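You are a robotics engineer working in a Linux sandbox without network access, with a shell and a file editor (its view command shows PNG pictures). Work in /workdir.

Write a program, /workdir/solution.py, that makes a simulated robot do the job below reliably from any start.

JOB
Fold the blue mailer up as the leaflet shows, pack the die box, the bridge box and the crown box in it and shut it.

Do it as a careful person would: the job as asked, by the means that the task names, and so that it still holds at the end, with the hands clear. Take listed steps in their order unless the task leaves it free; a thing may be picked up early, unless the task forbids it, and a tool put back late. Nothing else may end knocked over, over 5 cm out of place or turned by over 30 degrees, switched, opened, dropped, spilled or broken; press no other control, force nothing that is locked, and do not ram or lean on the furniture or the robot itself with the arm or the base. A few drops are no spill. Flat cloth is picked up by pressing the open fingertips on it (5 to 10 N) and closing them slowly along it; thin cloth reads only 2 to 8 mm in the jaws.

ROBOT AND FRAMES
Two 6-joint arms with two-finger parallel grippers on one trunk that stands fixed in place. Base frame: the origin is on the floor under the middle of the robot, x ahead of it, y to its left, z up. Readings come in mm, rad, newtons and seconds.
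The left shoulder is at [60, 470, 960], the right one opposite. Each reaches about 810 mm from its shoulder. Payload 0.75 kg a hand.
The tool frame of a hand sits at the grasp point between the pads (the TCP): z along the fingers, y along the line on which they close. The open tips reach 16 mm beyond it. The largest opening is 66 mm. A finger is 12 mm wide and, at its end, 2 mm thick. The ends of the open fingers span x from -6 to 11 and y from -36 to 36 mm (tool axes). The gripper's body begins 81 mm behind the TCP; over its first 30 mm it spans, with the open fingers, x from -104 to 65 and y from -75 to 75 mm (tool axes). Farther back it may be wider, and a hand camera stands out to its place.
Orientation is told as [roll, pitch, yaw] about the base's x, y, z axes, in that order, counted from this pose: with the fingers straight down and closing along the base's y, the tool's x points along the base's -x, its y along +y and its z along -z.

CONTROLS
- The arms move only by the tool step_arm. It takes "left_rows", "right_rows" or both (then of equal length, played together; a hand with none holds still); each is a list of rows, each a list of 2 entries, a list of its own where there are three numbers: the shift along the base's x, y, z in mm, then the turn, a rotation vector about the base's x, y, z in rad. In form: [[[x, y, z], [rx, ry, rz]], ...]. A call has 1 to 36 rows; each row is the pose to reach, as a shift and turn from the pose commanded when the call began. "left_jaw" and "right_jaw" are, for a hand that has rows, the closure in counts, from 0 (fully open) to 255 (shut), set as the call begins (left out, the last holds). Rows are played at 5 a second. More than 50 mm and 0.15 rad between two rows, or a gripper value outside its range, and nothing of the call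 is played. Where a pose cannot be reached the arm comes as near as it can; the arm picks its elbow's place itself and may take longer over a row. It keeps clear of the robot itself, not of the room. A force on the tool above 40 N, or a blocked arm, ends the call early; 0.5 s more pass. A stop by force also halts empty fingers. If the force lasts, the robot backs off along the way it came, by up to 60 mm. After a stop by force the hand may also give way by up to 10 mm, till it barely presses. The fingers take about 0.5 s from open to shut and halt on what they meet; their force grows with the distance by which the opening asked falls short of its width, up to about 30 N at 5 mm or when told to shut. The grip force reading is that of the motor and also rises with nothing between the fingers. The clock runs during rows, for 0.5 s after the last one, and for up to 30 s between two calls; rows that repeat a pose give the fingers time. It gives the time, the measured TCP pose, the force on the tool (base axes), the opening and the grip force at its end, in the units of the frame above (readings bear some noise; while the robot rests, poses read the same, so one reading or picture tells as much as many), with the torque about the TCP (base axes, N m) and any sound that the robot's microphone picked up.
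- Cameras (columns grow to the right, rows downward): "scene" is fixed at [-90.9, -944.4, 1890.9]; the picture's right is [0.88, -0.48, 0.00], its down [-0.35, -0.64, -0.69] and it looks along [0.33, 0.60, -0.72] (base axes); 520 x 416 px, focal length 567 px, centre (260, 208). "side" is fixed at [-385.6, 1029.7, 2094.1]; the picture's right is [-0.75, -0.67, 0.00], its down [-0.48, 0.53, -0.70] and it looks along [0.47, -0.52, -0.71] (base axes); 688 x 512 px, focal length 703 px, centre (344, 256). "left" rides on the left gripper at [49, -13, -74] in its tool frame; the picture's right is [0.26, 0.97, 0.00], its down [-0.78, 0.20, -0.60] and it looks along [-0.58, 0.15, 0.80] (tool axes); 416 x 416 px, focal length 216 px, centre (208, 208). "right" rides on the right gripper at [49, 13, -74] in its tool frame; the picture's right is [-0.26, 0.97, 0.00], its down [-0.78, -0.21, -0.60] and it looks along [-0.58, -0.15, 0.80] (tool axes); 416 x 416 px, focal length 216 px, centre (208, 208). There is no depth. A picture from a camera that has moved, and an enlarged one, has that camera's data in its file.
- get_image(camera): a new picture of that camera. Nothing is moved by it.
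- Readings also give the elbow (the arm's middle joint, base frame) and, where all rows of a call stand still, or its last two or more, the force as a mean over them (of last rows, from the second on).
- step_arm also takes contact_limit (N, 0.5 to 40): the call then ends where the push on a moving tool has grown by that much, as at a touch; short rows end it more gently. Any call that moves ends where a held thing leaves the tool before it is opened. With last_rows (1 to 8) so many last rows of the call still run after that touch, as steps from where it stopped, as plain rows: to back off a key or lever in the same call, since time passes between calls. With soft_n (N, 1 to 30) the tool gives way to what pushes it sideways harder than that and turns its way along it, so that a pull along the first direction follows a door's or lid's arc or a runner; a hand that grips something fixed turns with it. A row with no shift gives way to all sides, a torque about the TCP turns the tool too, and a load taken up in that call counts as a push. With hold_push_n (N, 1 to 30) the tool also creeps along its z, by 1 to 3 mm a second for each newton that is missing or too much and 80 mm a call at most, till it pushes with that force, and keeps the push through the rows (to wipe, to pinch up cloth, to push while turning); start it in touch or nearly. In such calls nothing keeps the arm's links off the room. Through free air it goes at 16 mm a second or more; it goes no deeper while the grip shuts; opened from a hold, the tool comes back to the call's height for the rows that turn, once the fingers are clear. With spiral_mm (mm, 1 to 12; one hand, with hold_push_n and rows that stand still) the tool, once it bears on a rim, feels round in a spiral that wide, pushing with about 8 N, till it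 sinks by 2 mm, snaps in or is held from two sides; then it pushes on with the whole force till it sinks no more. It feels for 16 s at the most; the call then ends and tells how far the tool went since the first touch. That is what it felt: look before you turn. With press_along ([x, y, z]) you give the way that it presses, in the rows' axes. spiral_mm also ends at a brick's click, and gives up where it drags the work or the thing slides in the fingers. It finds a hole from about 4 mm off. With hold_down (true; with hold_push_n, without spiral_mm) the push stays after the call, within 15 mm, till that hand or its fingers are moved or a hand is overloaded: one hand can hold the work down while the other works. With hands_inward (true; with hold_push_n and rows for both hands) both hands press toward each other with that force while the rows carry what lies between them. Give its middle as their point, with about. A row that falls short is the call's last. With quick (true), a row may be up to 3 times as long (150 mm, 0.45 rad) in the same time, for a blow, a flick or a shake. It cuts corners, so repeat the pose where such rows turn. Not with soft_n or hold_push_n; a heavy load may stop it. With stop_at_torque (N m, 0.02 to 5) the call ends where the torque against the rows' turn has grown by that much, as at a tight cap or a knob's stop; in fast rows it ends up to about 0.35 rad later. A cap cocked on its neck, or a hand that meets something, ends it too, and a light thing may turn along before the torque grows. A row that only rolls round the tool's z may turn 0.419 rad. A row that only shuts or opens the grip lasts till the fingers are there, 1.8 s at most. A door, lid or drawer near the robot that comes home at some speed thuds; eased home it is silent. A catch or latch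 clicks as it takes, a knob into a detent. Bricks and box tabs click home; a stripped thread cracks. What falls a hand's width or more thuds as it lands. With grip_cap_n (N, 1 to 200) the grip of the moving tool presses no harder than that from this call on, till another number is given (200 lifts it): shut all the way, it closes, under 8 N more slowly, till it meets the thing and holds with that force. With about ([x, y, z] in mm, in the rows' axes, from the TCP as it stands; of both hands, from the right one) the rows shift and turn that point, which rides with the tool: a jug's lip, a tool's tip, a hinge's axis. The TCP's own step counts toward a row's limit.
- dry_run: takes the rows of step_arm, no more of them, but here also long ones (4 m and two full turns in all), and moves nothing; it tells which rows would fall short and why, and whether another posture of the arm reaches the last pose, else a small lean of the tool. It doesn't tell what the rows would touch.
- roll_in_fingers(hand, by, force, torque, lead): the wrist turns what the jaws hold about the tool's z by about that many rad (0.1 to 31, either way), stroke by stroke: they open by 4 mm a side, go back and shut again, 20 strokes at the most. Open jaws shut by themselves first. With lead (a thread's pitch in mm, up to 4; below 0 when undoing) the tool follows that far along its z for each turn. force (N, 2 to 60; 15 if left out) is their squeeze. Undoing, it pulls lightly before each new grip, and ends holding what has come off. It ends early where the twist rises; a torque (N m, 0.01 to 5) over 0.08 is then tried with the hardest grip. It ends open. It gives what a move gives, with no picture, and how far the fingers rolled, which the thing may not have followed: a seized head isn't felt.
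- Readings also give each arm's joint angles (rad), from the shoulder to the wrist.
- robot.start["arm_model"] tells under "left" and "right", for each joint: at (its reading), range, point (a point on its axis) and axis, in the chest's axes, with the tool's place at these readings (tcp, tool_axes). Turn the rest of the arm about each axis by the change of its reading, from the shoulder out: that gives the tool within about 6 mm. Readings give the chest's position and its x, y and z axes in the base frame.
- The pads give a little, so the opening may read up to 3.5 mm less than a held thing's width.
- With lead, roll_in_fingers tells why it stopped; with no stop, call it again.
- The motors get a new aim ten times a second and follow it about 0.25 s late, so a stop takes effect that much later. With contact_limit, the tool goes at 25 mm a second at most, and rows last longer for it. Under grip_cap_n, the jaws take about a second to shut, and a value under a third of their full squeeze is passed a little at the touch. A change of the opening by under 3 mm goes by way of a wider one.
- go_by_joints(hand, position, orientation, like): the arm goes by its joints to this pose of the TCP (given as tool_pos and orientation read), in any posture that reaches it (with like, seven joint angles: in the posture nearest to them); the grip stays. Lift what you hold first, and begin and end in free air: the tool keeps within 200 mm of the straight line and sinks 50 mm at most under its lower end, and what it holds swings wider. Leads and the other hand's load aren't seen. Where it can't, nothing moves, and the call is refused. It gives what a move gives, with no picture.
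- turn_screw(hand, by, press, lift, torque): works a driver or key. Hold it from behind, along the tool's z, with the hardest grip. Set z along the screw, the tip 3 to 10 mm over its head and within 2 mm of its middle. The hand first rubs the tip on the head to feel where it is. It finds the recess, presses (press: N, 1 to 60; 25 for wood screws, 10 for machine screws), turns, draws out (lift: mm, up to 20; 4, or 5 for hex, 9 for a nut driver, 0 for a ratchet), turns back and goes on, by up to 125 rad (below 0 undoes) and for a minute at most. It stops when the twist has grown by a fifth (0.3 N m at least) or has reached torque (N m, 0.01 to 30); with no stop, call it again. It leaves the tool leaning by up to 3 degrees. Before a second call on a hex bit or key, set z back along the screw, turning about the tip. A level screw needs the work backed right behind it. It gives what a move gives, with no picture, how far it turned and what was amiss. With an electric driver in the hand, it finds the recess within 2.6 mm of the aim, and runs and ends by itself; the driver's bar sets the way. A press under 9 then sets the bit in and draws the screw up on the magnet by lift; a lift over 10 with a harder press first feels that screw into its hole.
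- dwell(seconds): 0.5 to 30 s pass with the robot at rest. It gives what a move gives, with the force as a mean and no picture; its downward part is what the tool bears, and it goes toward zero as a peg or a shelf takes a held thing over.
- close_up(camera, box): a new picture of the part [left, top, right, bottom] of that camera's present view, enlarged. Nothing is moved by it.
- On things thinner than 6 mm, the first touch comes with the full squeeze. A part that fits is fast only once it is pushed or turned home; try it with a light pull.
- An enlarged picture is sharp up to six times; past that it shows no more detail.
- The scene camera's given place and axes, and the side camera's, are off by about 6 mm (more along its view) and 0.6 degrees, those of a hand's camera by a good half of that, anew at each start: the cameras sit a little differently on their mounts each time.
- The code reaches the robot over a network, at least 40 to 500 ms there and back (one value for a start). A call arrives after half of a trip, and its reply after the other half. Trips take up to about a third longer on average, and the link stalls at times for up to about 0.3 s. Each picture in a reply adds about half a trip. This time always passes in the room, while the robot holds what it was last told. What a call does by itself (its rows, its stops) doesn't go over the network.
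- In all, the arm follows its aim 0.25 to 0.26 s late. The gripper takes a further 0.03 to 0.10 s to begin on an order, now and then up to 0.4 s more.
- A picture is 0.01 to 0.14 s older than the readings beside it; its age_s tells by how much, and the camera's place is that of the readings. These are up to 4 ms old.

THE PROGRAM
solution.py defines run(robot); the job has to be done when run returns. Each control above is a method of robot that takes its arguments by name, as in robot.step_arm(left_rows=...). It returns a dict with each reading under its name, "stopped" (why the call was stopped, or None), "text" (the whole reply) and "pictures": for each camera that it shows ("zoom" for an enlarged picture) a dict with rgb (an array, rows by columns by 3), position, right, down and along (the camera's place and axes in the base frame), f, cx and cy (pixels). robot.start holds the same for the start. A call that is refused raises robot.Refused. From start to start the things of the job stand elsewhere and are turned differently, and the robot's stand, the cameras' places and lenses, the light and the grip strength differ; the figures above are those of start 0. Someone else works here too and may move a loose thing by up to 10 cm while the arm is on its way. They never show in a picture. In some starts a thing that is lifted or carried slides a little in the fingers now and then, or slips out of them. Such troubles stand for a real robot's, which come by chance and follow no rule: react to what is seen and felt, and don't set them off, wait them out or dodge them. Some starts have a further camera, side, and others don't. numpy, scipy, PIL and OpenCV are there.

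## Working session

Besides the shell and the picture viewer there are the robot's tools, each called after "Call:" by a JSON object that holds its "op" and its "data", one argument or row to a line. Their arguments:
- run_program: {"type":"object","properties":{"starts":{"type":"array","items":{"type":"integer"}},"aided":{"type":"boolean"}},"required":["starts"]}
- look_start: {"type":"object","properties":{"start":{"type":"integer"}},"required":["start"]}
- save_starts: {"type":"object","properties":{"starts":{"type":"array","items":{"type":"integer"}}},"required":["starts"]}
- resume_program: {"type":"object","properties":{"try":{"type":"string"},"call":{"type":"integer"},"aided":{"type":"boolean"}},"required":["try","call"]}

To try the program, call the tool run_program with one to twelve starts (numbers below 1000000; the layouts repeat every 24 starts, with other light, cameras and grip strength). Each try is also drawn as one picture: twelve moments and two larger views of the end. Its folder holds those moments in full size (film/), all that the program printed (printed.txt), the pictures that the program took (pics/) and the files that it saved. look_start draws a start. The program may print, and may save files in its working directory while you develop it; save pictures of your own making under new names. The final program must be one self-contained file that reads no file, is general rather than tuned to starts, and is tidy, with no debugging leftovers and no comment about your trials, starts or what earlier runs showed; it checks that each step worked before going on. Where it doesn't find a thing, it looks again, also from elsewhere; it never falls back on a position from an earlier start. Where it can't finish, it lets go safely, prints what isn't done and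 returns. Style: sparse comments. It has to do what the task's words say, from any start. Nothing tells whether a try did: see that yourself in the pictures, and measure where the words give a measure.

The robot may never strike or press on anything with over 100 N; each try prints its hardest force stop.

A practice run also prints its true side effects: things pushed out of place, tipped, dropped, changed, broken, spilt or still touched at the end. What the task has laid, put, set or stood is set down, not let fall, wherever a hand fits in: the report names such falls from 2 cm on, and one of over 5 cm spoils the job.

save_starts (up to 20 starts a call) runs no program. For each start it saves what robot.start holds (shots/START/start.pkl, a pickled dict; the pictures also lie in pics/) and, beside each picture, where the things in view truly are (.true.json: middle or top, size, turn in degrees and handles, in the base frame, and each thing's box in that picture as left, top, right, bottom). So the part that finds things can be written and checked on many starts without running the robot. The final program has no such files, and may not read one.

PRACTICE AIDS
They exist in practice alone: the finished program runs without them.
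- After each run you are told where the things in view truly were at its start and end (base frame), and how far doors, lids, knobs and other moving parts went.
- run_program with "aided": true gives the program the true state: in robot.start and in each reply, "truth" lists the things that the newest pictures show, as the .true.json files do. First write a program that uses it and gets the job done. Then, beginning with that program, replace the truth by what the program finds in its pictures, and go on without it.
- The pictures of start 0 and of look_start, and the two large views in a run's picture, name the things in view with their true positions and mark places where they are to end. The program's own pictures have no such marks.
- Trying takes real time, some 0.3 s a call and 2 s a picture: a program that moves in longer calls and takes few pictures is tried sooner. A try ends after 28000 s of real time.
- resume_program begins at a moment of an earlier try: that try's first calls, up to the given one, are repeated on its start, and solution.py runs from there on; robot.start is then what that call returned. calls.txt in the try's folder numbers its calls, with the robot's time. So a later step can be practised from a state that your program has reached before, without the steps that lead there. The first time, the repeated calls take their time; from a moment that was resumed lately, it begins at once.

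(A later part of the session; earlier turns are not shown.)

```bash
cd /workdir && cat src/arm.py src/calib.py src/eyes.py
```

```text
# ---------------------------------------------------------------- the arms
TOOL_DOWN = np.diag([-1.0, 1, -1])
TIP = np.array([3.2, 0, 16.0])
OPEN = 66.0


def _spin(axis, a):
    c, s = np.cos(a), np.sin(a)
    return np.array({'x': [[1, 0, 0], [0, c, -s], [0, s, c]], 'y': [[c, 0, s], [0, 1, 0], [-s, 0, c]],
                     'z': [[c, -s, 0], [s, c, 0], [0, 0, 1]]}[axis])


def pointing(heading, dip=90, roll=0):
    """Tool axes with the fingers at this heading and dip; without roll they close level, across the heading."""
    heading, dip, roll = np.radians([heading, dip, roll])
    return _spin('z', heading) @ _spin('y', dip - np.pi / 2) @ TOOL_DOWN @ _spin('z', roll)


# The hand's body as blocks (low and high corner), from the fingertips: slide rail, both cameras, wrist.
BLOCKS = np.array([((-22, -78, -127), (22, 78, -97)), ((22, -20, -110), (62, 20, -82)),
                   ((-108, -22, -161), (-30, 22, -116)), ((-30, -30, -230), (30, 30, -127))], float)
BODY = np.array([(x, y, z) for low, high in BLOCKS
                 for x in np.linspace(low[0], high[0], 3) for y in np.linspace(low[1], high[1], 2 + int(high[1] / 20))
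                 for z in np.linspace(low[2], high[2], 2 + int((high[2] - low[2]) / 40))])


def hand_points(p, R, width):
    fingers = [(x * (5 + 0.345 * d), s * (width / 2 + y), -d) for d in (0, 15, 30, 50, 70)
               for x in (-1, 1) for s in (1, -1) for y in (0.1 * d, 2.2 + 0.43 * d)]
    return p + np.vstack([BODY, fingers]) @ R.T


def body_gap(points, p, R):
    local = ((points - p) @ R)[:, None]
    return np.sqrt((np.maximum(np.maximum(BLOCKS[:, 0] - local, local - BLOCKS[:, 1]), 0) ** 2).sum(2).min(initial=1e6))


def finger_gap(points, p, R, width):
    x, y, z = ((points - p) @ R).T
    d, y = np.clip(-z, 0, 72), np.abs(y) - width / 2
    outside = [np.abs(x) - 5 - 0.345 * d, np.maximum(0.1 * d - y, y - 2.2 - 0.43 * d), np.maximum(z, -97 - z)]
    return np.sqrt((np.maximum(outside, 0) ** 2).sum(0).min(initial=1e6))


class Arm:
    """One arm. Joints: azimuth, shoulder, elbow, forearm roll, wrist pitch, wrist roll.

    Its poses are those of the point midway between the fingertips, corrected by the calibration."""
    LOW = np.array([-3.0, -1.7, 0.55, -2.95, 0.25, -2.95])
    HIGH = np.array([3.0, 1.2, 3.0, 2.95, 2.1, 2.95])
    STIFFNESS = np.array([43, 265, 227, 10.4, 37, 10.4])
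    UPPER, FORE, HAND = 305.94, 300.0, 199.7
    BEND = np.arctan2(60, 300)
    FLANGE = np.array([[0, 0, 1.0], [0, 1, 0], [-1, 0, 0]])

    def __init__(self, name, start):
        self.name, self.side = name, 1 if name == 'left' else -1
        self.shoulder = np.array(start['chest position']) + [60, 470 * self.side, 0]
        self.offset, self.mount = np.zeros(6), np.zeros(6)
        self.read(start)
        self.restart(self.tool(self.q))

    def read(self, reply):
        s = -self.side
        self.q = np.array(reply[self.name + '_joint angles'])[[0, 1, 3, 4, 5, 6]] * [s, 1, 1, s, 1, s]
        self.width = reply[self.name + '_grip_width']
        self.told = (np.array(reply[self.name + '_tool_pos']),
                     Rotation.from_euler('xyz', reply[self.name + '_orientation']).as_matrix() @ TOOL_DOWN)

    def restart(self, sent):
        self.sent, self.goal = sent, self.q.copy()
        self.way, self.trim, self.force = np.zeros(6), np.zeros(6), np.zeros(3)

    def chain(self, q):
        """Elbow, wrist and the tool's axes."""
        R = _spin('z', q[0])
        elbow = self.shoulder + R @ _spin('y', q[1] + self.BEND)[:, 2] * self.UPPER
        R = R @ _spin('y', q[1] + q[2] - np.pi / 2)
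        return elbow, elbow + R[:, 0] * self.FORE, R @ _spin('x', q[3]) @ _spin('y', q[4]) @ _spin('x', q[5]) @ self.FLANGE

    def tool(self, q):
        _, wrist, R = self.chain(q)
        return wrist + R[:, 2] * self.HAND, R

    def pose(self, q):
        p, R = self.tool(q + self.offset)
        return p + R @ TIP, R

    @property
    def p(self):
        return self.pose(self.q)[0]

    @property
    def R(self):
        return self.pose(self.q)[1]

    @property
    def aim(self):
        return self.pose(self.goal)

    def swing(self, R):
        return np.linalg.norm(rotvec(R @ self.aim[1].T))

    def joints(self, p, R):
        d = p - R @ TIP - R[:, 2] * self.HAND - self.shoulder
        a, b, reach = self.UPPER, self.FORE, np.linalg.norm(d)
        lift = np.arccos(np.clip((a * a + reach * reach - b * b) / (2 * a * reach), -1, 1))
        bend = np.arccos(np.clip((reach * reach - a * a - b * b) / (2 * a * b), -1, 1))
        q = [np.arctan2(d[1], d[0]), np.arctan2(np.hypot(d[0], d[1]), d[2]) - lift - self.BEND, bend + self.BEND]
        W = (_spin('z', q[0]) @ _spin('y', q[1] + q[2] - np.pi / 2)).T @ R @ self.FLANGE.T
        wrist = [np.arctan2(W[1, 0], -W[2, 0]), np.arccos(np.clip(W[0, 0], -1, 1)), np.arctan2(W[0, 1], W[0, 2])]
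        return np.array(q + wrist) - self.offset

    def room(self, poses):
        """How far, in rad, these poses in a row stay from the joints' limits."""
        q = np.unwrap([self.joints(*pose[:2]) for pose in poses], axis=0)
        return min((q - self.LOW).min(), (self.HIGH - q).min())

    def torque(self, q, force):
        here = self.pose(q)[0]
        return np.array([(self.pose(q + 1e-3 * e)[0] - here) @ force for e in np.eye(6)])

    def command(self, q, force):
        """Takes q as the next goal; gives the pose to ask for, allowing for sag, friction and a force to exert."""
        elbow, wrist, R = self.chain(q)
        out = np.array([np.cos(q[0]), np.sin(q[0]), 0])
        upper, fore, hand = (elbow - self.shoulder) @ out, (wrist - elbow) @ out, R[:, 2] @ out
        sag = np.array([0, 0.0564 * upper + 0.0386 * fore + 2.84 * hand, 0.0273 * fore + 2 * hand, 0, 0, 0])
        sag[3:5] = 5 * np.hypot(*R[:2, 2]) * np.array([0, np.cos(q[3])])
        friction = np.array([5.4, 0.5 + 0.53 * abs(sag[1]), 6.9, 2.5, 2.2, 5.0])
        spring = self.torque(q, force) / self.STIFFNESS if force.any() else 0
        self.way = np.clip(self.way + (q - self.goal) / 0.0015, -1, 1)
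        self.trim *= np.exp(-np.abs(q - self.goal) / 0.15)
        self.goal, self.force = q, force
        return self.tool(q + (self.way * friction - sag) / 1000 + spring + self.trim)

    def between(self, a, b, t):
        """The pose at share t of the way between two sets of joint angles."""
        (p0, R0), (p1, R1) = self.pose(a), self.pose(b)
        if np.abs(b - a)[3:].max() < 0.8:
            R = turn(t * rotvec(R1 @ R0.T)) @ R0
        else:
            R = self.pose(a + t * (b - a))[1]
        return p0 + t * (p1 - p0), R

    def balls(self):
        elbow, wrist, _ = self.chain(self.q + self.offset)
        hand = hand_points(self.p, self.R, self.width)
        links = np.vstack([np.linspace(self.shoulder, elbow, 10), np.linspace(elbow, wrist, 10)])
        return [(links, 75), (hand[:len(BODY)], 30), (hand[len(BODY):], 16)]

    def camera(self, picture):
        """Where the hand's camera is said to sit, in tool axes."""
        p, R = self.told
        axes = np.column_stack([picture['right'], picture['down'], picture['along']])
        return (np.array(picture['position']) - p) @ R, Rotation.from_matrix(R.T @ axes).as_matrix()


def counts(width):
    return int(np.interp(width, [0, 0.5, 4, 14, 25, 45, 56, OPEN], [255, 250, 240, 200, 160, 80, 40, 0]))


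class Body:
    """Both arms, moved along fingertip poses (place, axes) or (place, axes, force to exert)."""

    def __init__(self, robot):
        self.robot = robot
        self.left, self.right = self.arms = [Arm(name, robot.start) for name in ('left', 'right')]

    def call(self, control, **arguments):
        reply = getattr(self.robot, control)(**arguments)
        if 'left_tool_pos' in reply:
            for arm in self.arms:
                arm.read(reply)
        return reply

    def jump(self, arm, p, R):
        """Goes by the joints, in free air; afterwards the commanded pose is known for sure."""
        q = arm.joints(p, R)
        p, R = arm.tool(q)
        s = -arm.side
        self.call('go_by_joints', hand=arm.name, position=p.tolist(), like=np.insert(q * [s, 1, 1, s, 1, s], 2, 0).tolist(),
                  orientation=Rotation.from_matrix(R @ TOOL_DOWN).as_euler('xyz').tolist())
        arm.restart((p, R))

    def move(self, paths, speed=140, jaws=None, rest=0, **options):
        """paths: for each arm a list of poses; the arms go through theirs in step. jaws: openings in mm."""
        plans = {arm: [] for arm in paths}
        for k in range(max(map(len, paths.values()))):
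            legs, rows = {}, 1
            for arm, path in paths.items():
                p, R, *force = path[min(k, len(path) - 1)]
                q0, f0 = plans[arm][-1] if plans[arm] else (arm.goal, arm.force)
                q = arm.joints(np.asarray(p, float), R)
                if np.linalg.norm(arm.pose(q)[0] - p) > 3:
                    raise Trouble(f'the {arm.name} arm cannot reach {np.round(p)}')
                legs[arm] = q0, q, f0, np.array(force[0] if force else np.zeros(3), float)
                probes = [arm.between(q0, q, t) for t in np.linspace(0, 1, 5)]
                swing = 4 * max(np.linalg.norm(rotvec(b[1] @ a[1].T)) for a, b in zip(probes, probes[1:]))
                rows = max(rows, swing / min(0.115, speed / 700), np.linalg.norm(p - probes[0][0]) / (speed / 5),
                           np.linalg.norm(legs[arm][3] - f0) / 4)
            rows = int(np.ceil(rows))
            for arm, (q0, q, f0, f) in legs.items():
                plans[arm] += [(arm.joints(*arm.between(q0, q, t)), f0 + t * (f - f0)) for t in np.arange(1, rows + 1) / rows]
        poses = {arm: [arm.command(*step) for step in plan + plan[-1:] * rest] for arm, plan in plans.items()}
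        options.update({arm.name + '_jaw': counts(width) for arm, width in (jaws or {}).items()})
        self.play(poses, options)

    def play(self, poses, options):
        def gap(a, b):
            return max(np.linalg.norm(a[0] - b[0]) / 48, np.linalg.norm(rotvec(a[1] @ b[1].T)) / 0.145)

        while any(poses.values()):
            rows, last = {arm: [] for arm in poses}, {arm: arm.sent for arm in poses}
            for _ in range(36):
                if not any(poses.values()) or any(r and np.linalg.norm(r[-1][1]) > 2.8 for r in rows.values()):
                    break
                share = 1 / np.ceil(max(gap(poses[arm][0], last[arm]) for arm in poses) + 1e-9)
                for arm in poses:
                    (p0, R0), (p, R) = last[arm], poses[arm].pop(0) if share == 1 else poses[arm][0]
                    p, R = last[arm] = p0 + share * (p - p0), turn(share * rotvec(R @ R0.T)) @ R0
                    rows[arm].append([(p - arm.sent[0]).tolist(), rotvec(R @ arm.sent[1].T).tolist()])
            reply = self.call('step_arm', **{arm.name + '_rows': rows[arm] for arm in rows}, **options)
            short = [key for key in reply if 'out of reach' in key or 'short' in key]
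            for arm in poses:
                arm.sent = last[arm]
            if reply['stopped'] or short and any(np.linalg.norm(arm.told[0] - arm.sent[0]) > 20 for arm in poses):
                for arm in poses:
                    arm.restart(arm.told)
                raise Trouble(f"a move was cut short: {reply['stopped'] or short[0]}")

    def settle(self, *arms, within=1.2):
        """Works off what the joints still lack of their goals."""
        for _ in range(3):
            poses = {}
            for arm in arms:
                if np.linalg.norm(arm.p - arm.aim[0]) > within:
                    lack = arm.goal - arm.q
                    off = np.abs(lack) > 0.0012
                    onward = np.sign(lack) * arm.way > 0.5
                    arm.trim += np.clip(lack, -0.03, 0.03) * (off & onward)
                    arm.way = np.where(off, np.sign(lack), arm.way)
                    poses[arm] = [arm.command(arm.goal, arm.force)]
            if not poses:
                break
            self.play(poses, {})

    def grip(self, arm, width, **options):
        self.move({arm: [(*arm.aim, arm.force)]}, jaws={arm: width}, rest=1, **options)


# ---------------------------------------------------------------- calibration
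def _finger_edges():
    """Points on the outline of the open fingers, and the way that their edges run, in tool axes."""
    points, ways = [], []
    for s in (1, -1):
        for start, way, steps in (((-1.67, 32.85, 16), (1, 0, 0), np.linspace(1.5, 8.2, 6)),
                                  ((-1.67, 32.85, 16), (-0.359, 0.097, -1), np.linspace(2, 30, 8)),
                                  ((8.05, 35.03, 16), (0.199, 0.434, -1), np.linspace(2, 30, 8))):
            points += [(start + t * np.array(way)) * [1, s, 1] for t in steps]
            ways += [unit(way) * [1, s, 1]] * len(steps)
    return np.array(points), np.array(ways)


FINGER_POINTS, FINGER_WAYS = _finger_edges()
MOUNT_SIGMA = np.array([4.0] * 3 + [0.005] * 3)
OFFSET_SIGMA = np.array([0.01] * 3 + [0.06] * 3)


def mounted(place, mount):
    return place[0] + mount[:3], turn(mount[3:]) @ place[1]


def finger_errors(views, place):
    """Finds the fingers' outline in a hand's pictures; gives a function from the mount to the misfit."""
    eye = copy.copy(views[0])
    grey = cv2.GaussianBlur(np.max([v.rgb.max(2) for v in views], 0).astype(np.float32), (0, 0), 0.6)
    light = np.minimum(grey, 3 * np.percentile(grey, 10) + 40)

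    def outline(mount):
        eye.p, eye.R = mounted(place, mount)
        px = eye.project(FINGER_POINTS)[0]
        along = eye.project(FINGER_POINTS + 0.1 * FINGER_WAYS)[0] - px
        normal = along[:, ::-1] * [1, -1] / np.linalg.norm(along, axis=1)[:, None]
        inward = eye.project(FINGER_POINTS * [0, 0, 1] + np.sign(FINGER_POINTS) * [0, 36, 0] + [3, 0, -12])[0] - px
        top = np.tile(np.arange(22) >= 14, 2)
        return px, normal * -np.sign(np.where(top, normal[:, 1], (normal * inward).sum(1)))[:, None]

    def misfit(mount):
        px, normal = outline(mount)
        return ((px - seen) * normal).sum(1) / 1.0

    mount = np.zeros(6)
    for reach in (22, 12, 6, 3, 2):
        px, normal = outline(mount)
        steps = np.arange(-reach - 1, reach + 1.1, 0.25)
        profile = eye.sample(light if reach > 3 else grey, px[:, None] + normal[:, None] * steps[:, None])
        rise = profile[:, 8:] - profile[:, :-8]
        rise = np.maximum(rise - 0.7 * rise.max(1, keepdims=True), 0) + 1e-9
        seen = px + normal * (rise @ steps[4:-4] / rise.sum(1))[:, None]
        mount = least_squares(lambda m: np.r_[misfit(m), m / MOUNT_SIGMA], mount, x_scale=MOUNT_SIGMA, loss='soft_l1').x
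    return misfit, mount


def adjust(arms, mailer, shots, fingers):
    """Finds the joints' offsets, the cameras' mounts and the blank's place that explain the shots best.

    A shot is an arm, its joint readings, its camera's nominal place and a view fitted to the blank."""
    roots = [np.linalg.cholesky(np.linalg.inv(view.cov_after + np.diag([0.5] * 3 + [0.002] * 3) ** 2)).T
             for *_, view in shots]
    sigma = np.r_[np.tile(np.r_[OFFSET_SIGMA, MOUNT_SIGMA], 2), 30, 30, 0.1]

    def errors(x):
        own = dict(zip(arms, x[:24].reshape(2, 12)))
        W, shift = turn([0, 0, x[26]]), np.r_[x[24:26], 0]
        out = [x / sigma] + [fingers[arm](own[arm][6:]) for arm in fingers]
        for (arm, q, place, view), root in zip(shots, roots):
            p, R = arm.tool(q + own[arm][:6])
            cp, cR = mounted(place, own[arm][6:])
            out.append(root @ np.r_[mailer.p + shift + W @ (view.p - mailer.p) - p - R @ cp, rotvec(W @ view.R @ (R @ cR).T)])
        return np.concatenate(out)

    start = np.r_[np.concatenate([np.r_[arm.offset, arm.mount] for arm in arms]), 0, 0, 0]
    best = least_squares(errors, start, x_scale=sigma, loss='soft_l1', f_scale=1.5)
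    for arm, x in zip(arms, best.x[:24].reshape(2, 12)):
        arm.offset, arm.mount = x[:6], x[6:]
    mailer.p, mailer.R = mailer.p + np.r_[best.x[24:26], 0], turn([0, 0, best.x[26]]) @ mailer.R
    return np.sqrt((best.fun[-6 * len(shots):].reshape(-1, 6) ** 2).mean(1))


# ---------------------------------------------------------------- looking
GAZE = unit([-0.4, 0, 0.92])
EYE = np.array([46.0, 0, -90])


def bearing(vector):
    return np.degrees(np.arctan2(vector[1], vector[0]))


class Watcher(Body):
    """The robot with its cameras and what it knows of the mailer."""

    def __init__(self, robot):
        super().__init__(robot)
        self.fixed = {name: View(picture) for name, picture in robot.start['pictures'].items()
                      if name in ('scene', 'side')}
        self.trusted = set()
        self.mailer = Mailer(380, 200, 0)

    def hand_view(self, arm):
        picture = self.call('get_image', camera=arm.name)['pictures'][arm.name]
        view = View(picture)
        view.place = arm.camera(picture)
        p, R = arm.tool(arm.q + arm.offset)
        cp, cR = mounted(view.place, arm.mount)
        view.p, view.R = p + R @ cp, R @ cR
        view.cov = np.diag([0.7] * 3 + [0.003] * 3) ** 2
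        view.cover(self.left.balls() + self.right.balls())
        return view

    def fixed_view(self, name, centre=None, radius=None):
        """A fixed camera's picture, whole or enlarged round a point."""
        known = self.fixed[name]
        if centre is None:
            view = View(self.call('get_image', camera=name)['pictures'][name])
        else:
            px, c = known.project(centre)
            size = np.array([known.width, known.height])
            half = min(radius * known.f / c[2] / known.height, 0.5) * size
            px = np.clip(px, half, size - half)
            box = [int(k) for k in (*(px - half), *(px + half))]
            view = View(self.call('close_up', camera=name, box=box)['pictures']['zoom'])
        view.p, view.R = known.p.copy(), known.R.copy()
        view.cov = np.diag([1.0] * 3 + [0.0005] * 3) ** 2
        view.cover(self.left.balls() + self.right.balls())
        return view

    def viewpoint(self, arm, R, target, distance):
        """A pose with these axes from which the hand's camera sees the target, drawn back till it is in reach."""
        p = target - R @ (EYE + GAZE * distance)
        while arm.joints(p, R)[2] < 0.55:
            p = p + 10 * unit(arm.shoulder + [150, 0, -50] - p)
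        return p, R

    def park(self, *arms):
        self.move({arm: [self.parking(arm)] for arm in arms})

    def parking(self, arm):
        return np.array([350, 70 + 480 * arm.side, 930.0]), pointing(-70 * arm.side)

    def find_blank(self):
        for arm in self.arms:
            self.jump(arm, *self.parking(arm))
        self.move({arm: [arm.aim] for arm in self.arms}, jaws={arm: OPEN for arm in self.arms})
        for y in (None, 400, 250):
            if y:
                self.move({self.left: [((300, y, 1020), pointing(-40))]})
            for views in ([self.fixed_view(name) for name in self.fixed], [self.hand_view(self.left)]):
                self.mailer, score = locate(self.mailer, views, np.radians(np.arange(-180, 180, 6)))
                if score > 0.45:
                    return
        raise Trouble('the blank was not found')

    def align(self, view, shift, twist):
        """Corrects a poorly known camera by the flat blank; tells whether enough of that was seen."""
        m = self.mailer
        seen, _ = locate(m, [view], m.yaw + np.radians([-8, -4, 0, 4, 8]))
        if np.linalg.norm(seen.p - m.p) < 130:
            spin = turn([0, 0, m.yaw - seen.yaw])
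            view.p, view.R = m.p + spin @ (view.p - seen.p), spin @ view.R
        view.cov = np.diag([shift] * 3 + [twist] * 3) ** 2
        fit(m, [view], unsure(), reaches=(25, 20, 15, 12, 8, 5, 3, 2, 1.5, 1.5))
        return view.found.sum() > max(100, 0.45 * view.expected.sum())

    def calibrate(self):
        """Pictures of the flat blank from several poses tell where hands and cameras truly are."""
        poses = {self.left: [(-70, 90, 0), (-90, 55, -100), (-110, 75, 0), (-30, 70, 60), (0, 90, 0)],
                 self.right: [(70, 90, 0), (70, 58, 100), (90, 75, 20), (60, 60, -80), (40, 85, 0)]}
        for attempt in range(3):
            shots, views = [], {arm: [] for arm in self.arms}
            for k in range(5):
                self.move({arm: [self.viewpoint(arm, pointing(*poses[arm][k]),
                                                self.mailer.p + [40, 90 * arm.side, 0], 250 + 30 * attempt)]
                           for arm in self.arms}, rest=1)
                for arm in self.arms:
                    view = self.hand_view(arm)
                    views[arm].append(view)
                    if self.align(view, 25, 0.06):
                        shots.append((arm, arm.q, view.place, view))
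            fingers = {}
            for arm in self.arms:
                fingers[arm], arm.mount = finger_errors(views[arm], views[arm][0].place)
            misfit = adjust(self.arms, self.mailer, shots, fingers) if shots else []
            good = [shot[0] for shot, error in zip(shots, misfit) if error < 2]
            print('calibration misfit', np.round(misfit, 1))
            if min(good.count(arm) for arm in self.arms) >= 4:
                break
            self.find_blank()
        else:
            raise Trouble('the arms could not be calibrated')

    def calibrate_fixed(self):
        for name, known in self.fixed.items():
            view = self.fixed_view(name, self.mailer.at(70, 0, 0), 270)
            if self.align(view, 20, 0.02):
                known.p, known.R = view.p, view.R
                self.trusted.add(name)
```

```bash
cd /workdir && sed -n 1,330p src/job.py
```

```text
# ---------------------------------------------------------------- reaching
def behind(p, R, push, width):
    """The hand's pose that puts the end of the rear finger, as seen along push, at p."""
    return p + R[:, 1] * np.sign(R[:, 1] @ push) * width / 2, R


def sole(R):
    """How far a fingertip's lowest corner lies under its middle."""
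    return (5 * abs(R[2, 0]) + 2.2 * abs(R[2, 1])) * UP


def leaning(arm, push, back=(0,), aside=(0,)):
    """Tool axes that close along push, with their rank: leaning back and to the left by these angles, best first."""
    level = np.cross(UP, push)
    axes = [(abs(a - back[0]) + 0.3 * abs(b - aside[0]), turn(-np.radians(a) * level) @ turn(-np.radians(b) * push)
             @ pointing(bearing(push), 90, roll)) for a in back for b in aside for roll in (90, -90)]
    return [(rank + arm.swing(R), R) for rank, R in axes]


def on_platform(p, R):
    points = hand_points(p, R, OPEN)
    return ((points[:, 0] < 205) & (points[:, 2] < 848)).any()


def flatwise(heading, roll):
    """Tool axes, in a flat panel's axes, with the fingers on both its faces."""
    return pointing(heading, 0, 90 + roll)


HOLDING = 14
ANY_SIDE = (0, 10, -10, 20, -20, 30, -30, 38, -38)


class Reacher(Watcher):
    things = np.zeros((0, 3))

    def other(self, arm):
        return self.right if arm is self.left else self.left

    def hindrance(self, arm, poses, width, touch=(), alone=False, margin=4, mailer=None):
        """What is in the way of these poses, if anything. The fingers may touch the panels named."""
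        if arm.room(poses) < 0:
            return 'the joints'
        other = self.other(arm)
        others = hand_points(*other.aim, other.width)
        mailer = mailer or self.mailer
        card, raised = mailer.cloud(), mailer.cloud(touch)
        raised = raised[raised[:, 2] > TABLE + 5]
        for p, R, *_ in poses:
            body = p + BODY @ R.T
            if body[:, 2].min() < TABLE + 8:
                return 'the table'
            if on_platform(p, R):
                return 'the platform'
            if not alone and min(body_gap(others, p, R), finger_gap(others, p, R, width)) < 22:
                return 'the other hand'
            if body_gap(card, p, R) < margin + 2 or finger_gap(raised, p, R, width) < margin:
                return 'the card'
            if min(body_gap(self.things, p, R), finger_gap(self.things, p, R, width)) < margin:
                return 'another thing'

    def over(self, arm, p, R, height):
        p = np.r_[p[:2], max(p[2], TABLE + height)]
        while arm.joints(p, R)[2] < arm.LOW[2] + 0.05:
            p = p + 5 * unit((arm.shoulder - p) * [1, 1, 0])
        for _ in range(8):
            R = arm.pose(np.clip(arm.joints(p, R), arm.LOW + 0.03, arm.HIGH - 0.03))[1]
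        return p, R

    def travel(self, arm, p, R, width):
        """Up, across by the lowest clear way, and down to the pose."""
        self.let_go(arm, 0)
        shares = np.linspace(0, 1, 14)
        for margin, height, straight in itertools.product((10, 2), (25, 50, 90, 130, 180, 250), (True, False)):
            a, b = (arm.joints(*self.over(arm, *end, height)) for end in (arm.aim, (p, R)))
            way = [arm.between(a, b, t) if straight else arm.pose(a + t * (b - a)) for t in shares]
            if not self.hindrance(arm, way, max(width, arm.width), margin=margin):
                break
        else:
            raise NoWay(f'the {arm.name} hand has no clear way')
        start, *way = way[::13] if straight else way
        if abs(width - arm.width) < 3:
            return self.move({arm: [start, *way, (p, R)]})
        self.move({arm: [start]})
        self.move({arm: [*way, (p, R)]}, jaws={arm: width})

    def let_go(self, arm, rise=30):
        p, R = arm.aim
        if arm.force.any() or rise:
            self.move({arm: [(p, R), (p + rise * unit(0.2 * UP - R[:, 2]), R)]})

    def stand_back(self, arm):
        R = pointing(-60 * arm.side, 75)
        self.travel(arm, np.r_[360, self.mailer.p[1] + 270 * arm.side, TABLE + 150], R, arm.width)

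    def overlook(self, arm, turned=0):
        """Takes the open hand to where its camera has the whole mailer before it."""
        for distance, dip, heading in itertools.product((220, 270, 330), (85, 70), (75, 95, 55)):
            pose = self.viewpoint(arm, pointing(-(heading + turned) * arm.side, dip), self.mailer.at(0, 10 * arm.side, 30), distance)
            if not self.hindrance(arm, [pose], OPEN, margin=25):
                return self.travel(arm, *pose, OPEN)

    def get_clear(self):
        """After a mishap: the hands let go and draw back the way their fingers point."""
        for arm in self.arms:
            if arm.force.any() or finger_gap(self.mailer.cloud(), arm.p, arm.R, arm.width) < 25:
                p, R = arm.p, arm.R
                self.move({arm: [(p + 2 * UP, R)]}, jaws={arm: min(OPEN, arm.width + 18)}, rest=2, grip_cap_n=200)
                self.move({arm: [self.over(arm, p - 55 * R[:, 2], R, p[2] - TABLE + 30)]}, speed=70)

    def look(self, arm, moved=None, shift=6, spread=0.22):
        """Finds anew how the mailer lies; moved: the angles that some creases are now thought to have."""
        self.mailer = self.mailer.folded(moved or {})
        sigma = unsure(shift, shift / 2, creases=2)
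        sigma[[5 + INDEX[name] for name in moved or ()]] = spread
        for turned in (0, 30, -30):
            if arm:
                self.overlook(arm, turned)
            views = [self.fixed_view(name, self.mailer.at(40, 0, 50), 260) for name in self.trusted]
            views += [self.hand_view(hand) for hand in self.arms if hand is arm or not arm]
            for lost in (False, True):
                m, seen = self.mailer.copy(), [copy.copy(view) for view in views]
                if lost:
                    m = locate(m, seen, m.yaw + np.radians(np.arange(-60, 61, 5)))[0]
                estimate(m, seen, sigma)
                self.saw(m, seen)
                if share_found(seen) > 0.4:
                    self.mailer = m
                    return m
        raise Trouble('the mailer was lost from sight')

    def press(self, arm, p, R, force=21):
        self.travel(arm, p + 8 * UP, R, HOLDING)
        self.move({arm: [(p, R), (p, R, -force * UP)]}, speed=40)

    def stances(self, arm, spots):
        """Poses, best first, in which both fingertips press on one of these spots of the flat card."""
        options = []
        for k, spot in enumerate(spots):
            p = self.mailer.at(*spot, CARD / 2)
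            if arm.force.any() and np.linalg.norm(p - arm.p) < 15:
                options.append((-9, arm.aim))
            for aside, dip, roll in itertools.product((-40, -20, 0, 20, 40), range(35, 91, 5), (0, -70, 70)):
                R = pointing(bearing(p - arm.shoulder) + aside, dip, roll)
                if arm.room([(p, R)]) > 0 and not on_platform(p - 30 * UP, R):
                    rank = 6 * k + abs(aside) / 5 + abs(dip - 65) / 3 + abs(roll) / 7
                    options.append((rank, (p + sole(R) + abs(R[2, 1]) * HOLDING / 2 * UP, R)))
        return [pose for _, pose in sorted(options, key=lambda option: option[0])
                if not self.hindrance(arm, [pose], HOLDING, alone=True)]

    def hold(self, arm, spots):
        for stance in self.stances(arm, spots):
            if not self.hindrance(arm, [stance], HOLDING, margin=8):
                return self.press(arm, *stance, force=10)
        raise NoWay('there is no place to hold the mailer down')

    def arrange(self, arm, options, plan, width, moved, spots):
        """Takes the best option whose plan (hand poses, the mailer's states) is clear and leaves the other hand room.

        That hand is put to press on one of the spots, or stands back if there are none; with None it stays."""
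        other, clear, self.touched = self.other(arm), {}, moved
        stances = functools.cache(lambda: self.stances(other, spots) if spots else [other.aim if spots is None else None])
        options = [option for _, option in sorted(options, key=lambda option: option[0])]

        def work(option):
            poses, states = plan(option)
            why = arm.room(poses) < 0 and 'the joints'
            for pose, m in zip(poses, states):
                why = why or self.hindrance(arm, [pose], width, moved, alone=True, mailer=m)
            self.why(why, poses)
            card = np.vstack([m.cloud() for m in states])[::2]
            return not why and (card[card[:, 2] > TABLE + 6], np.vstack([hand_points(*pose[:2], width) for pose in poses]))

        def gap(pose, card, hand):
            return min(min(body_gap(points, *pose), finger_gap(points, *pose, HOLDING)) + bonus
                       for points, bonus in ((card, 99 if spots is None else 18), (hand, 0)))

        for need in (35, 22):
            for k, option in enumerate(options):
                if k not in clear:
                    clear[k] = work(option)
                for stance in stances() if clear[k] else ():
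                    if stance is None:
                        if gap(other.aim, *clear[k]) < 60:
                            self.stand_back(other)
                        self.let_go(other, 30 * other.force.any())
                        return option
                    if gap(stance, *clear[k]) > need:
                        self.chosen(arm, plan(option)[0], stance, gap(stance, *clear[k]))
                        if spots and not (other.force.any() and np.allclose(stance[0], other.aim[0])):
                            if body_gap(hand_points(*arm.aim, arm.width), stance[0] + 40 * UP, stance[1]) < 70:
                                self.stand_back(arm)
                            self.press(other, *stance)
                        return option
        raise NoWay(f'the hands cannot get at the {moved[0]}')


# ---------------------------------------------------------------- folding
HANDLE = 'back_ear', 1
BASE = [(-10, -45), (15, -45), (25, -60), (25, -75), (20, -105), (0, -135), (0, -195)]


class Folder(Reacher):
    def unpinch(self, arm, width=30, away=30):
        self.grip(arm, width)
        p, R = arm.aim
        self.move({arm: [self.over(arm, p - away * R[:, 2], R, p[2] - TABLE + 0.8 * away)]}, speed=100)

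    def take(self, arm, name, spots, headings, states, holds=(), touch=(), width=36, rolls=(0, 180)):
        """Pinches a panel at one of these spots; gives the poses that carry it through these states of the mailer.

        headings: ways that the fingers may point in the flat panel, best first."""
        def plan(option):
            spot, grasp = option
            poses = [(m.on(name, *spot), m.frames()[0][INDEX[name]] @ grasp) for m in states]
            line = spot - np.arange(80)[:, None] * grasp[:2, 2]
            depth = np.any([_inside(INDEX[n], line, 0.1) for n in (name, *touch)], 0).sum()
            edge, R = self.mailer.on(name, *line[depth - 1]), poses[0][1]
            return [(edge + k * R[:, 2], R) for k in (-9, 0.6 * depth)] + poses, [self.mailer] * 2 + states

        options = [(10 * i + 4 * k + arm.swing(plan((spot, grasp))[0][0][1]), (spot, grasp))
                   for i, spot in enumerate(spots) for k, heading in enumerate(headings)
                   for grasp in (flatwise(heading, roll) for roll in rolls)]
        before, first, *poses = plan(self.arrange(arm, options, plan, 6, [name, *touch], holds))[0]
        self.travel(arm, *before, width)
        self.move({arm: [first, poses[0]]}, speed=70)
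        self.settle(arm, within=2)
        self.grip(arm, 0)
        if arm.width < 0.7:
            raise Trouble(f'the pinch missed the {name}')
        return [(*pose, m) for pose, m in zip(poses, states)]

    def carry(self, arm, steps, speed=80):
        self.move({arm: [(p, R) for p, R, _ in steps]}, speed=speed)
        self.mailer = steps[-1][2].copy()
        self.probe_all(arm, self.mailer)

    def between(self, start, end, steps):
        """States of the mailer on the way from some crease angles to others."""
        return [self.mailer.folded({name: start.get(name, self.mailer[name]) * (1 - t) + end[name] * t for name in end})
                for t in np.linspace(0, 1, steps + 1)]

    def slide(self, m, x, y, yaw):
        """States of the mailer on the way to another place."""
        states, spin = [], (yaw - m.yaw + np.pi) % (2 * np.pi) - np.pi
        for t, up in ((0, 0), (0.05, 2), (0.5, 2), (1, 2), (1, 0)):
            states.append(m.copy())
            states[-1].p, states[-1].R = m.p + np.r_[t * ([x, y] - m.p[:2]), up], turn(t * spin * UP) @ m.R
        return states

    def shift(self, arm, *place):
        """Slides the mailer to this place by its front wall or, while that is down, by its ear."""
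        m = self.mailer
        if m['front'] > 50:
            states = self.slide(m.folded({'front': max(80, m['front'])}), *place)
            steps = self.take(arm, 'front', [(-101, v) for v in (25, -25, 45)], (0, -15, 15, -30, 30), states, (), width=30)
        else:
            steps = self.take(arm, HANDLE, [(95, 115)], (-90, -75, -105, -60, -120), self.slide(m, *place))
        self.carry(arm, steps)
        self.unpinch(arm)
        return {'front': m['front']}

    def twist_ear(self, arm, s, most, holds):
        """Pinches a front ear from above and turns it this far; it springs back about half of the way."""
        ear, leaned, rest = ('front_ear', s), self.mailer['front'], 0.565 * (most - 14 * np.sign(most))
        states = self.between({'front': 88}, {'front': 88, ear: most}, 8)
        steps = self.take(arm, ear, [(-100, 123 * s)], (0, -15 * s, 15 * s), states, holds, ['front'], width=26)
        self.carry(arm, steps)
        self.carry(arm, [step for step in steps[::-1] if abs(step[2][ear] - most) < abs(rest - most) + 8])
        self.unpinch(arm, 16, 35)
        return {ear: rest, 'front': max(leaned, 80 * (most < 0))}

    def hook(self, arm, s, holds):
        """Pinches a side by its inner wall and lifts the outer wall with it."""
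        inner, top, outer = ('inner', s), ('top', s), ('outer', s)
        self.mailer[inner] = min(self.mailer[inner] + 20, max(self.mailer[inner], 55))
        for bent in (50, 38, 26):
            states = self.between({}, {outer: 4, inner: 80}, 2) + self.between({outer: 4, inner: 80}, {outer: 92, inner: bent}, 5)[1:]
            states.append(self.mailer.folded({outer: 47, inner: 42}))
            try:
                steps = self.take(arm, inner, [(0, 205 * s)], [-90 * s + k for k in ANY_SIDE], states, holds,
                                  [top, ('front_ear', s), ('back_ear', s)], 58)
            except NoWay:
                continue
            print('hook', bent)
            self.carry(arm, steps, 60)
            self.unpinch(arm)
            return {outer: 45, inner: 40}
        raise NoWay('the side wall is out of reach')

    def push_round(self, arm, flap):
        """Pushes a standing ear or wing round against its wall with the shut fingers."""
        m, (kind, s) = self.mailer, flap
        angles = np.r_[m[flap] - 18, np.linspace(m[flap], 176, int((176 - m[flap]) / 22) + 1)]
        rim, spot = EDGES[EDGES[:, 0] == INDEX[flap], 1:3], {'front_ear': -101, 'back_ear': 97, 'wing': 178}[kind]
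        give = np.interp(angles, (m[flap], m[flap] + 20, 176), (0, 8, -11)) * (kind == 'wing')
        states = [m.folded({flap: angle, 'lid': m['lid'] + bend}) for angle, bend in zip(angles, give)]

        def plan(R):
            poses = []
            for state in states:
                axes, origin = (part[INDEX[flap]] for part in state.frames())
                p = origin + axes @ [spot, 122 * s, -CARD / 2 - 3]
                while finger_gap(origin + rim @ axes[:, :2].T, p, R, 0) < 1.5:
                    p = p - axes[:, 2]
                poses.append((p, R))
            return poses, [m] + states[1:]

        if kind == 'front_ear':
            options = leaning(arm, m.R[:, 0], (0, 6, 12, 18), [s * k for k in (15, 25, 5, 35)])
        else:
            best = 65 if kind == 'back_ear' else 55
            options = [(abs(k - best) + abs(dip - 33) + abs(roll) / 20, pointing(np.degrees(m.yaw) - s * k, dip, roll))
                       for k in (35, 45, 55, 65, 75) for dip in (16, 22, 28, 35, 45) for roll in (0, 45, -45, 90, -90, 135, -135)]
        poses = plan(self.arrange(arm, options, plan, 0, [flap, PANELS[flap][0]], None))[0]
        p, R = poses[0]
        self.travel(arm, p - 35 * R[:, 2], R, 0)
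        self.move({arm: poses}, speed=60, rest=1)
        self.glimpse('pushed', arm, flap, 'lid', 'back')
        self.move({arm: poses[:-5:-1] + [(poses[-4][0] - 70 * R[:, 2], R)]}, speed=80)
        return {flap: 90}

    def steady(self, arm, *place):
        """Takes the mailer to this place by one end of its front wall, and keeps it there."""
        s, front = arm.side, 84 if self.mailer['outer', -1] > 80 else 87
        states = self.slide(self.mailer.folded({'front': front}), *place)
        self.carry(arm, self.take(arm, 'front', [(-102, 54 * s), (-101, 48 * s)], [-s * k for k in (30, 40, 20, 10)], states, (),
                                  width=26, rolls=[90 + 90 * s]))
        p, R = arm.aim
        self.move({arm: [(p - UP, R, -6 * UP)]})
```

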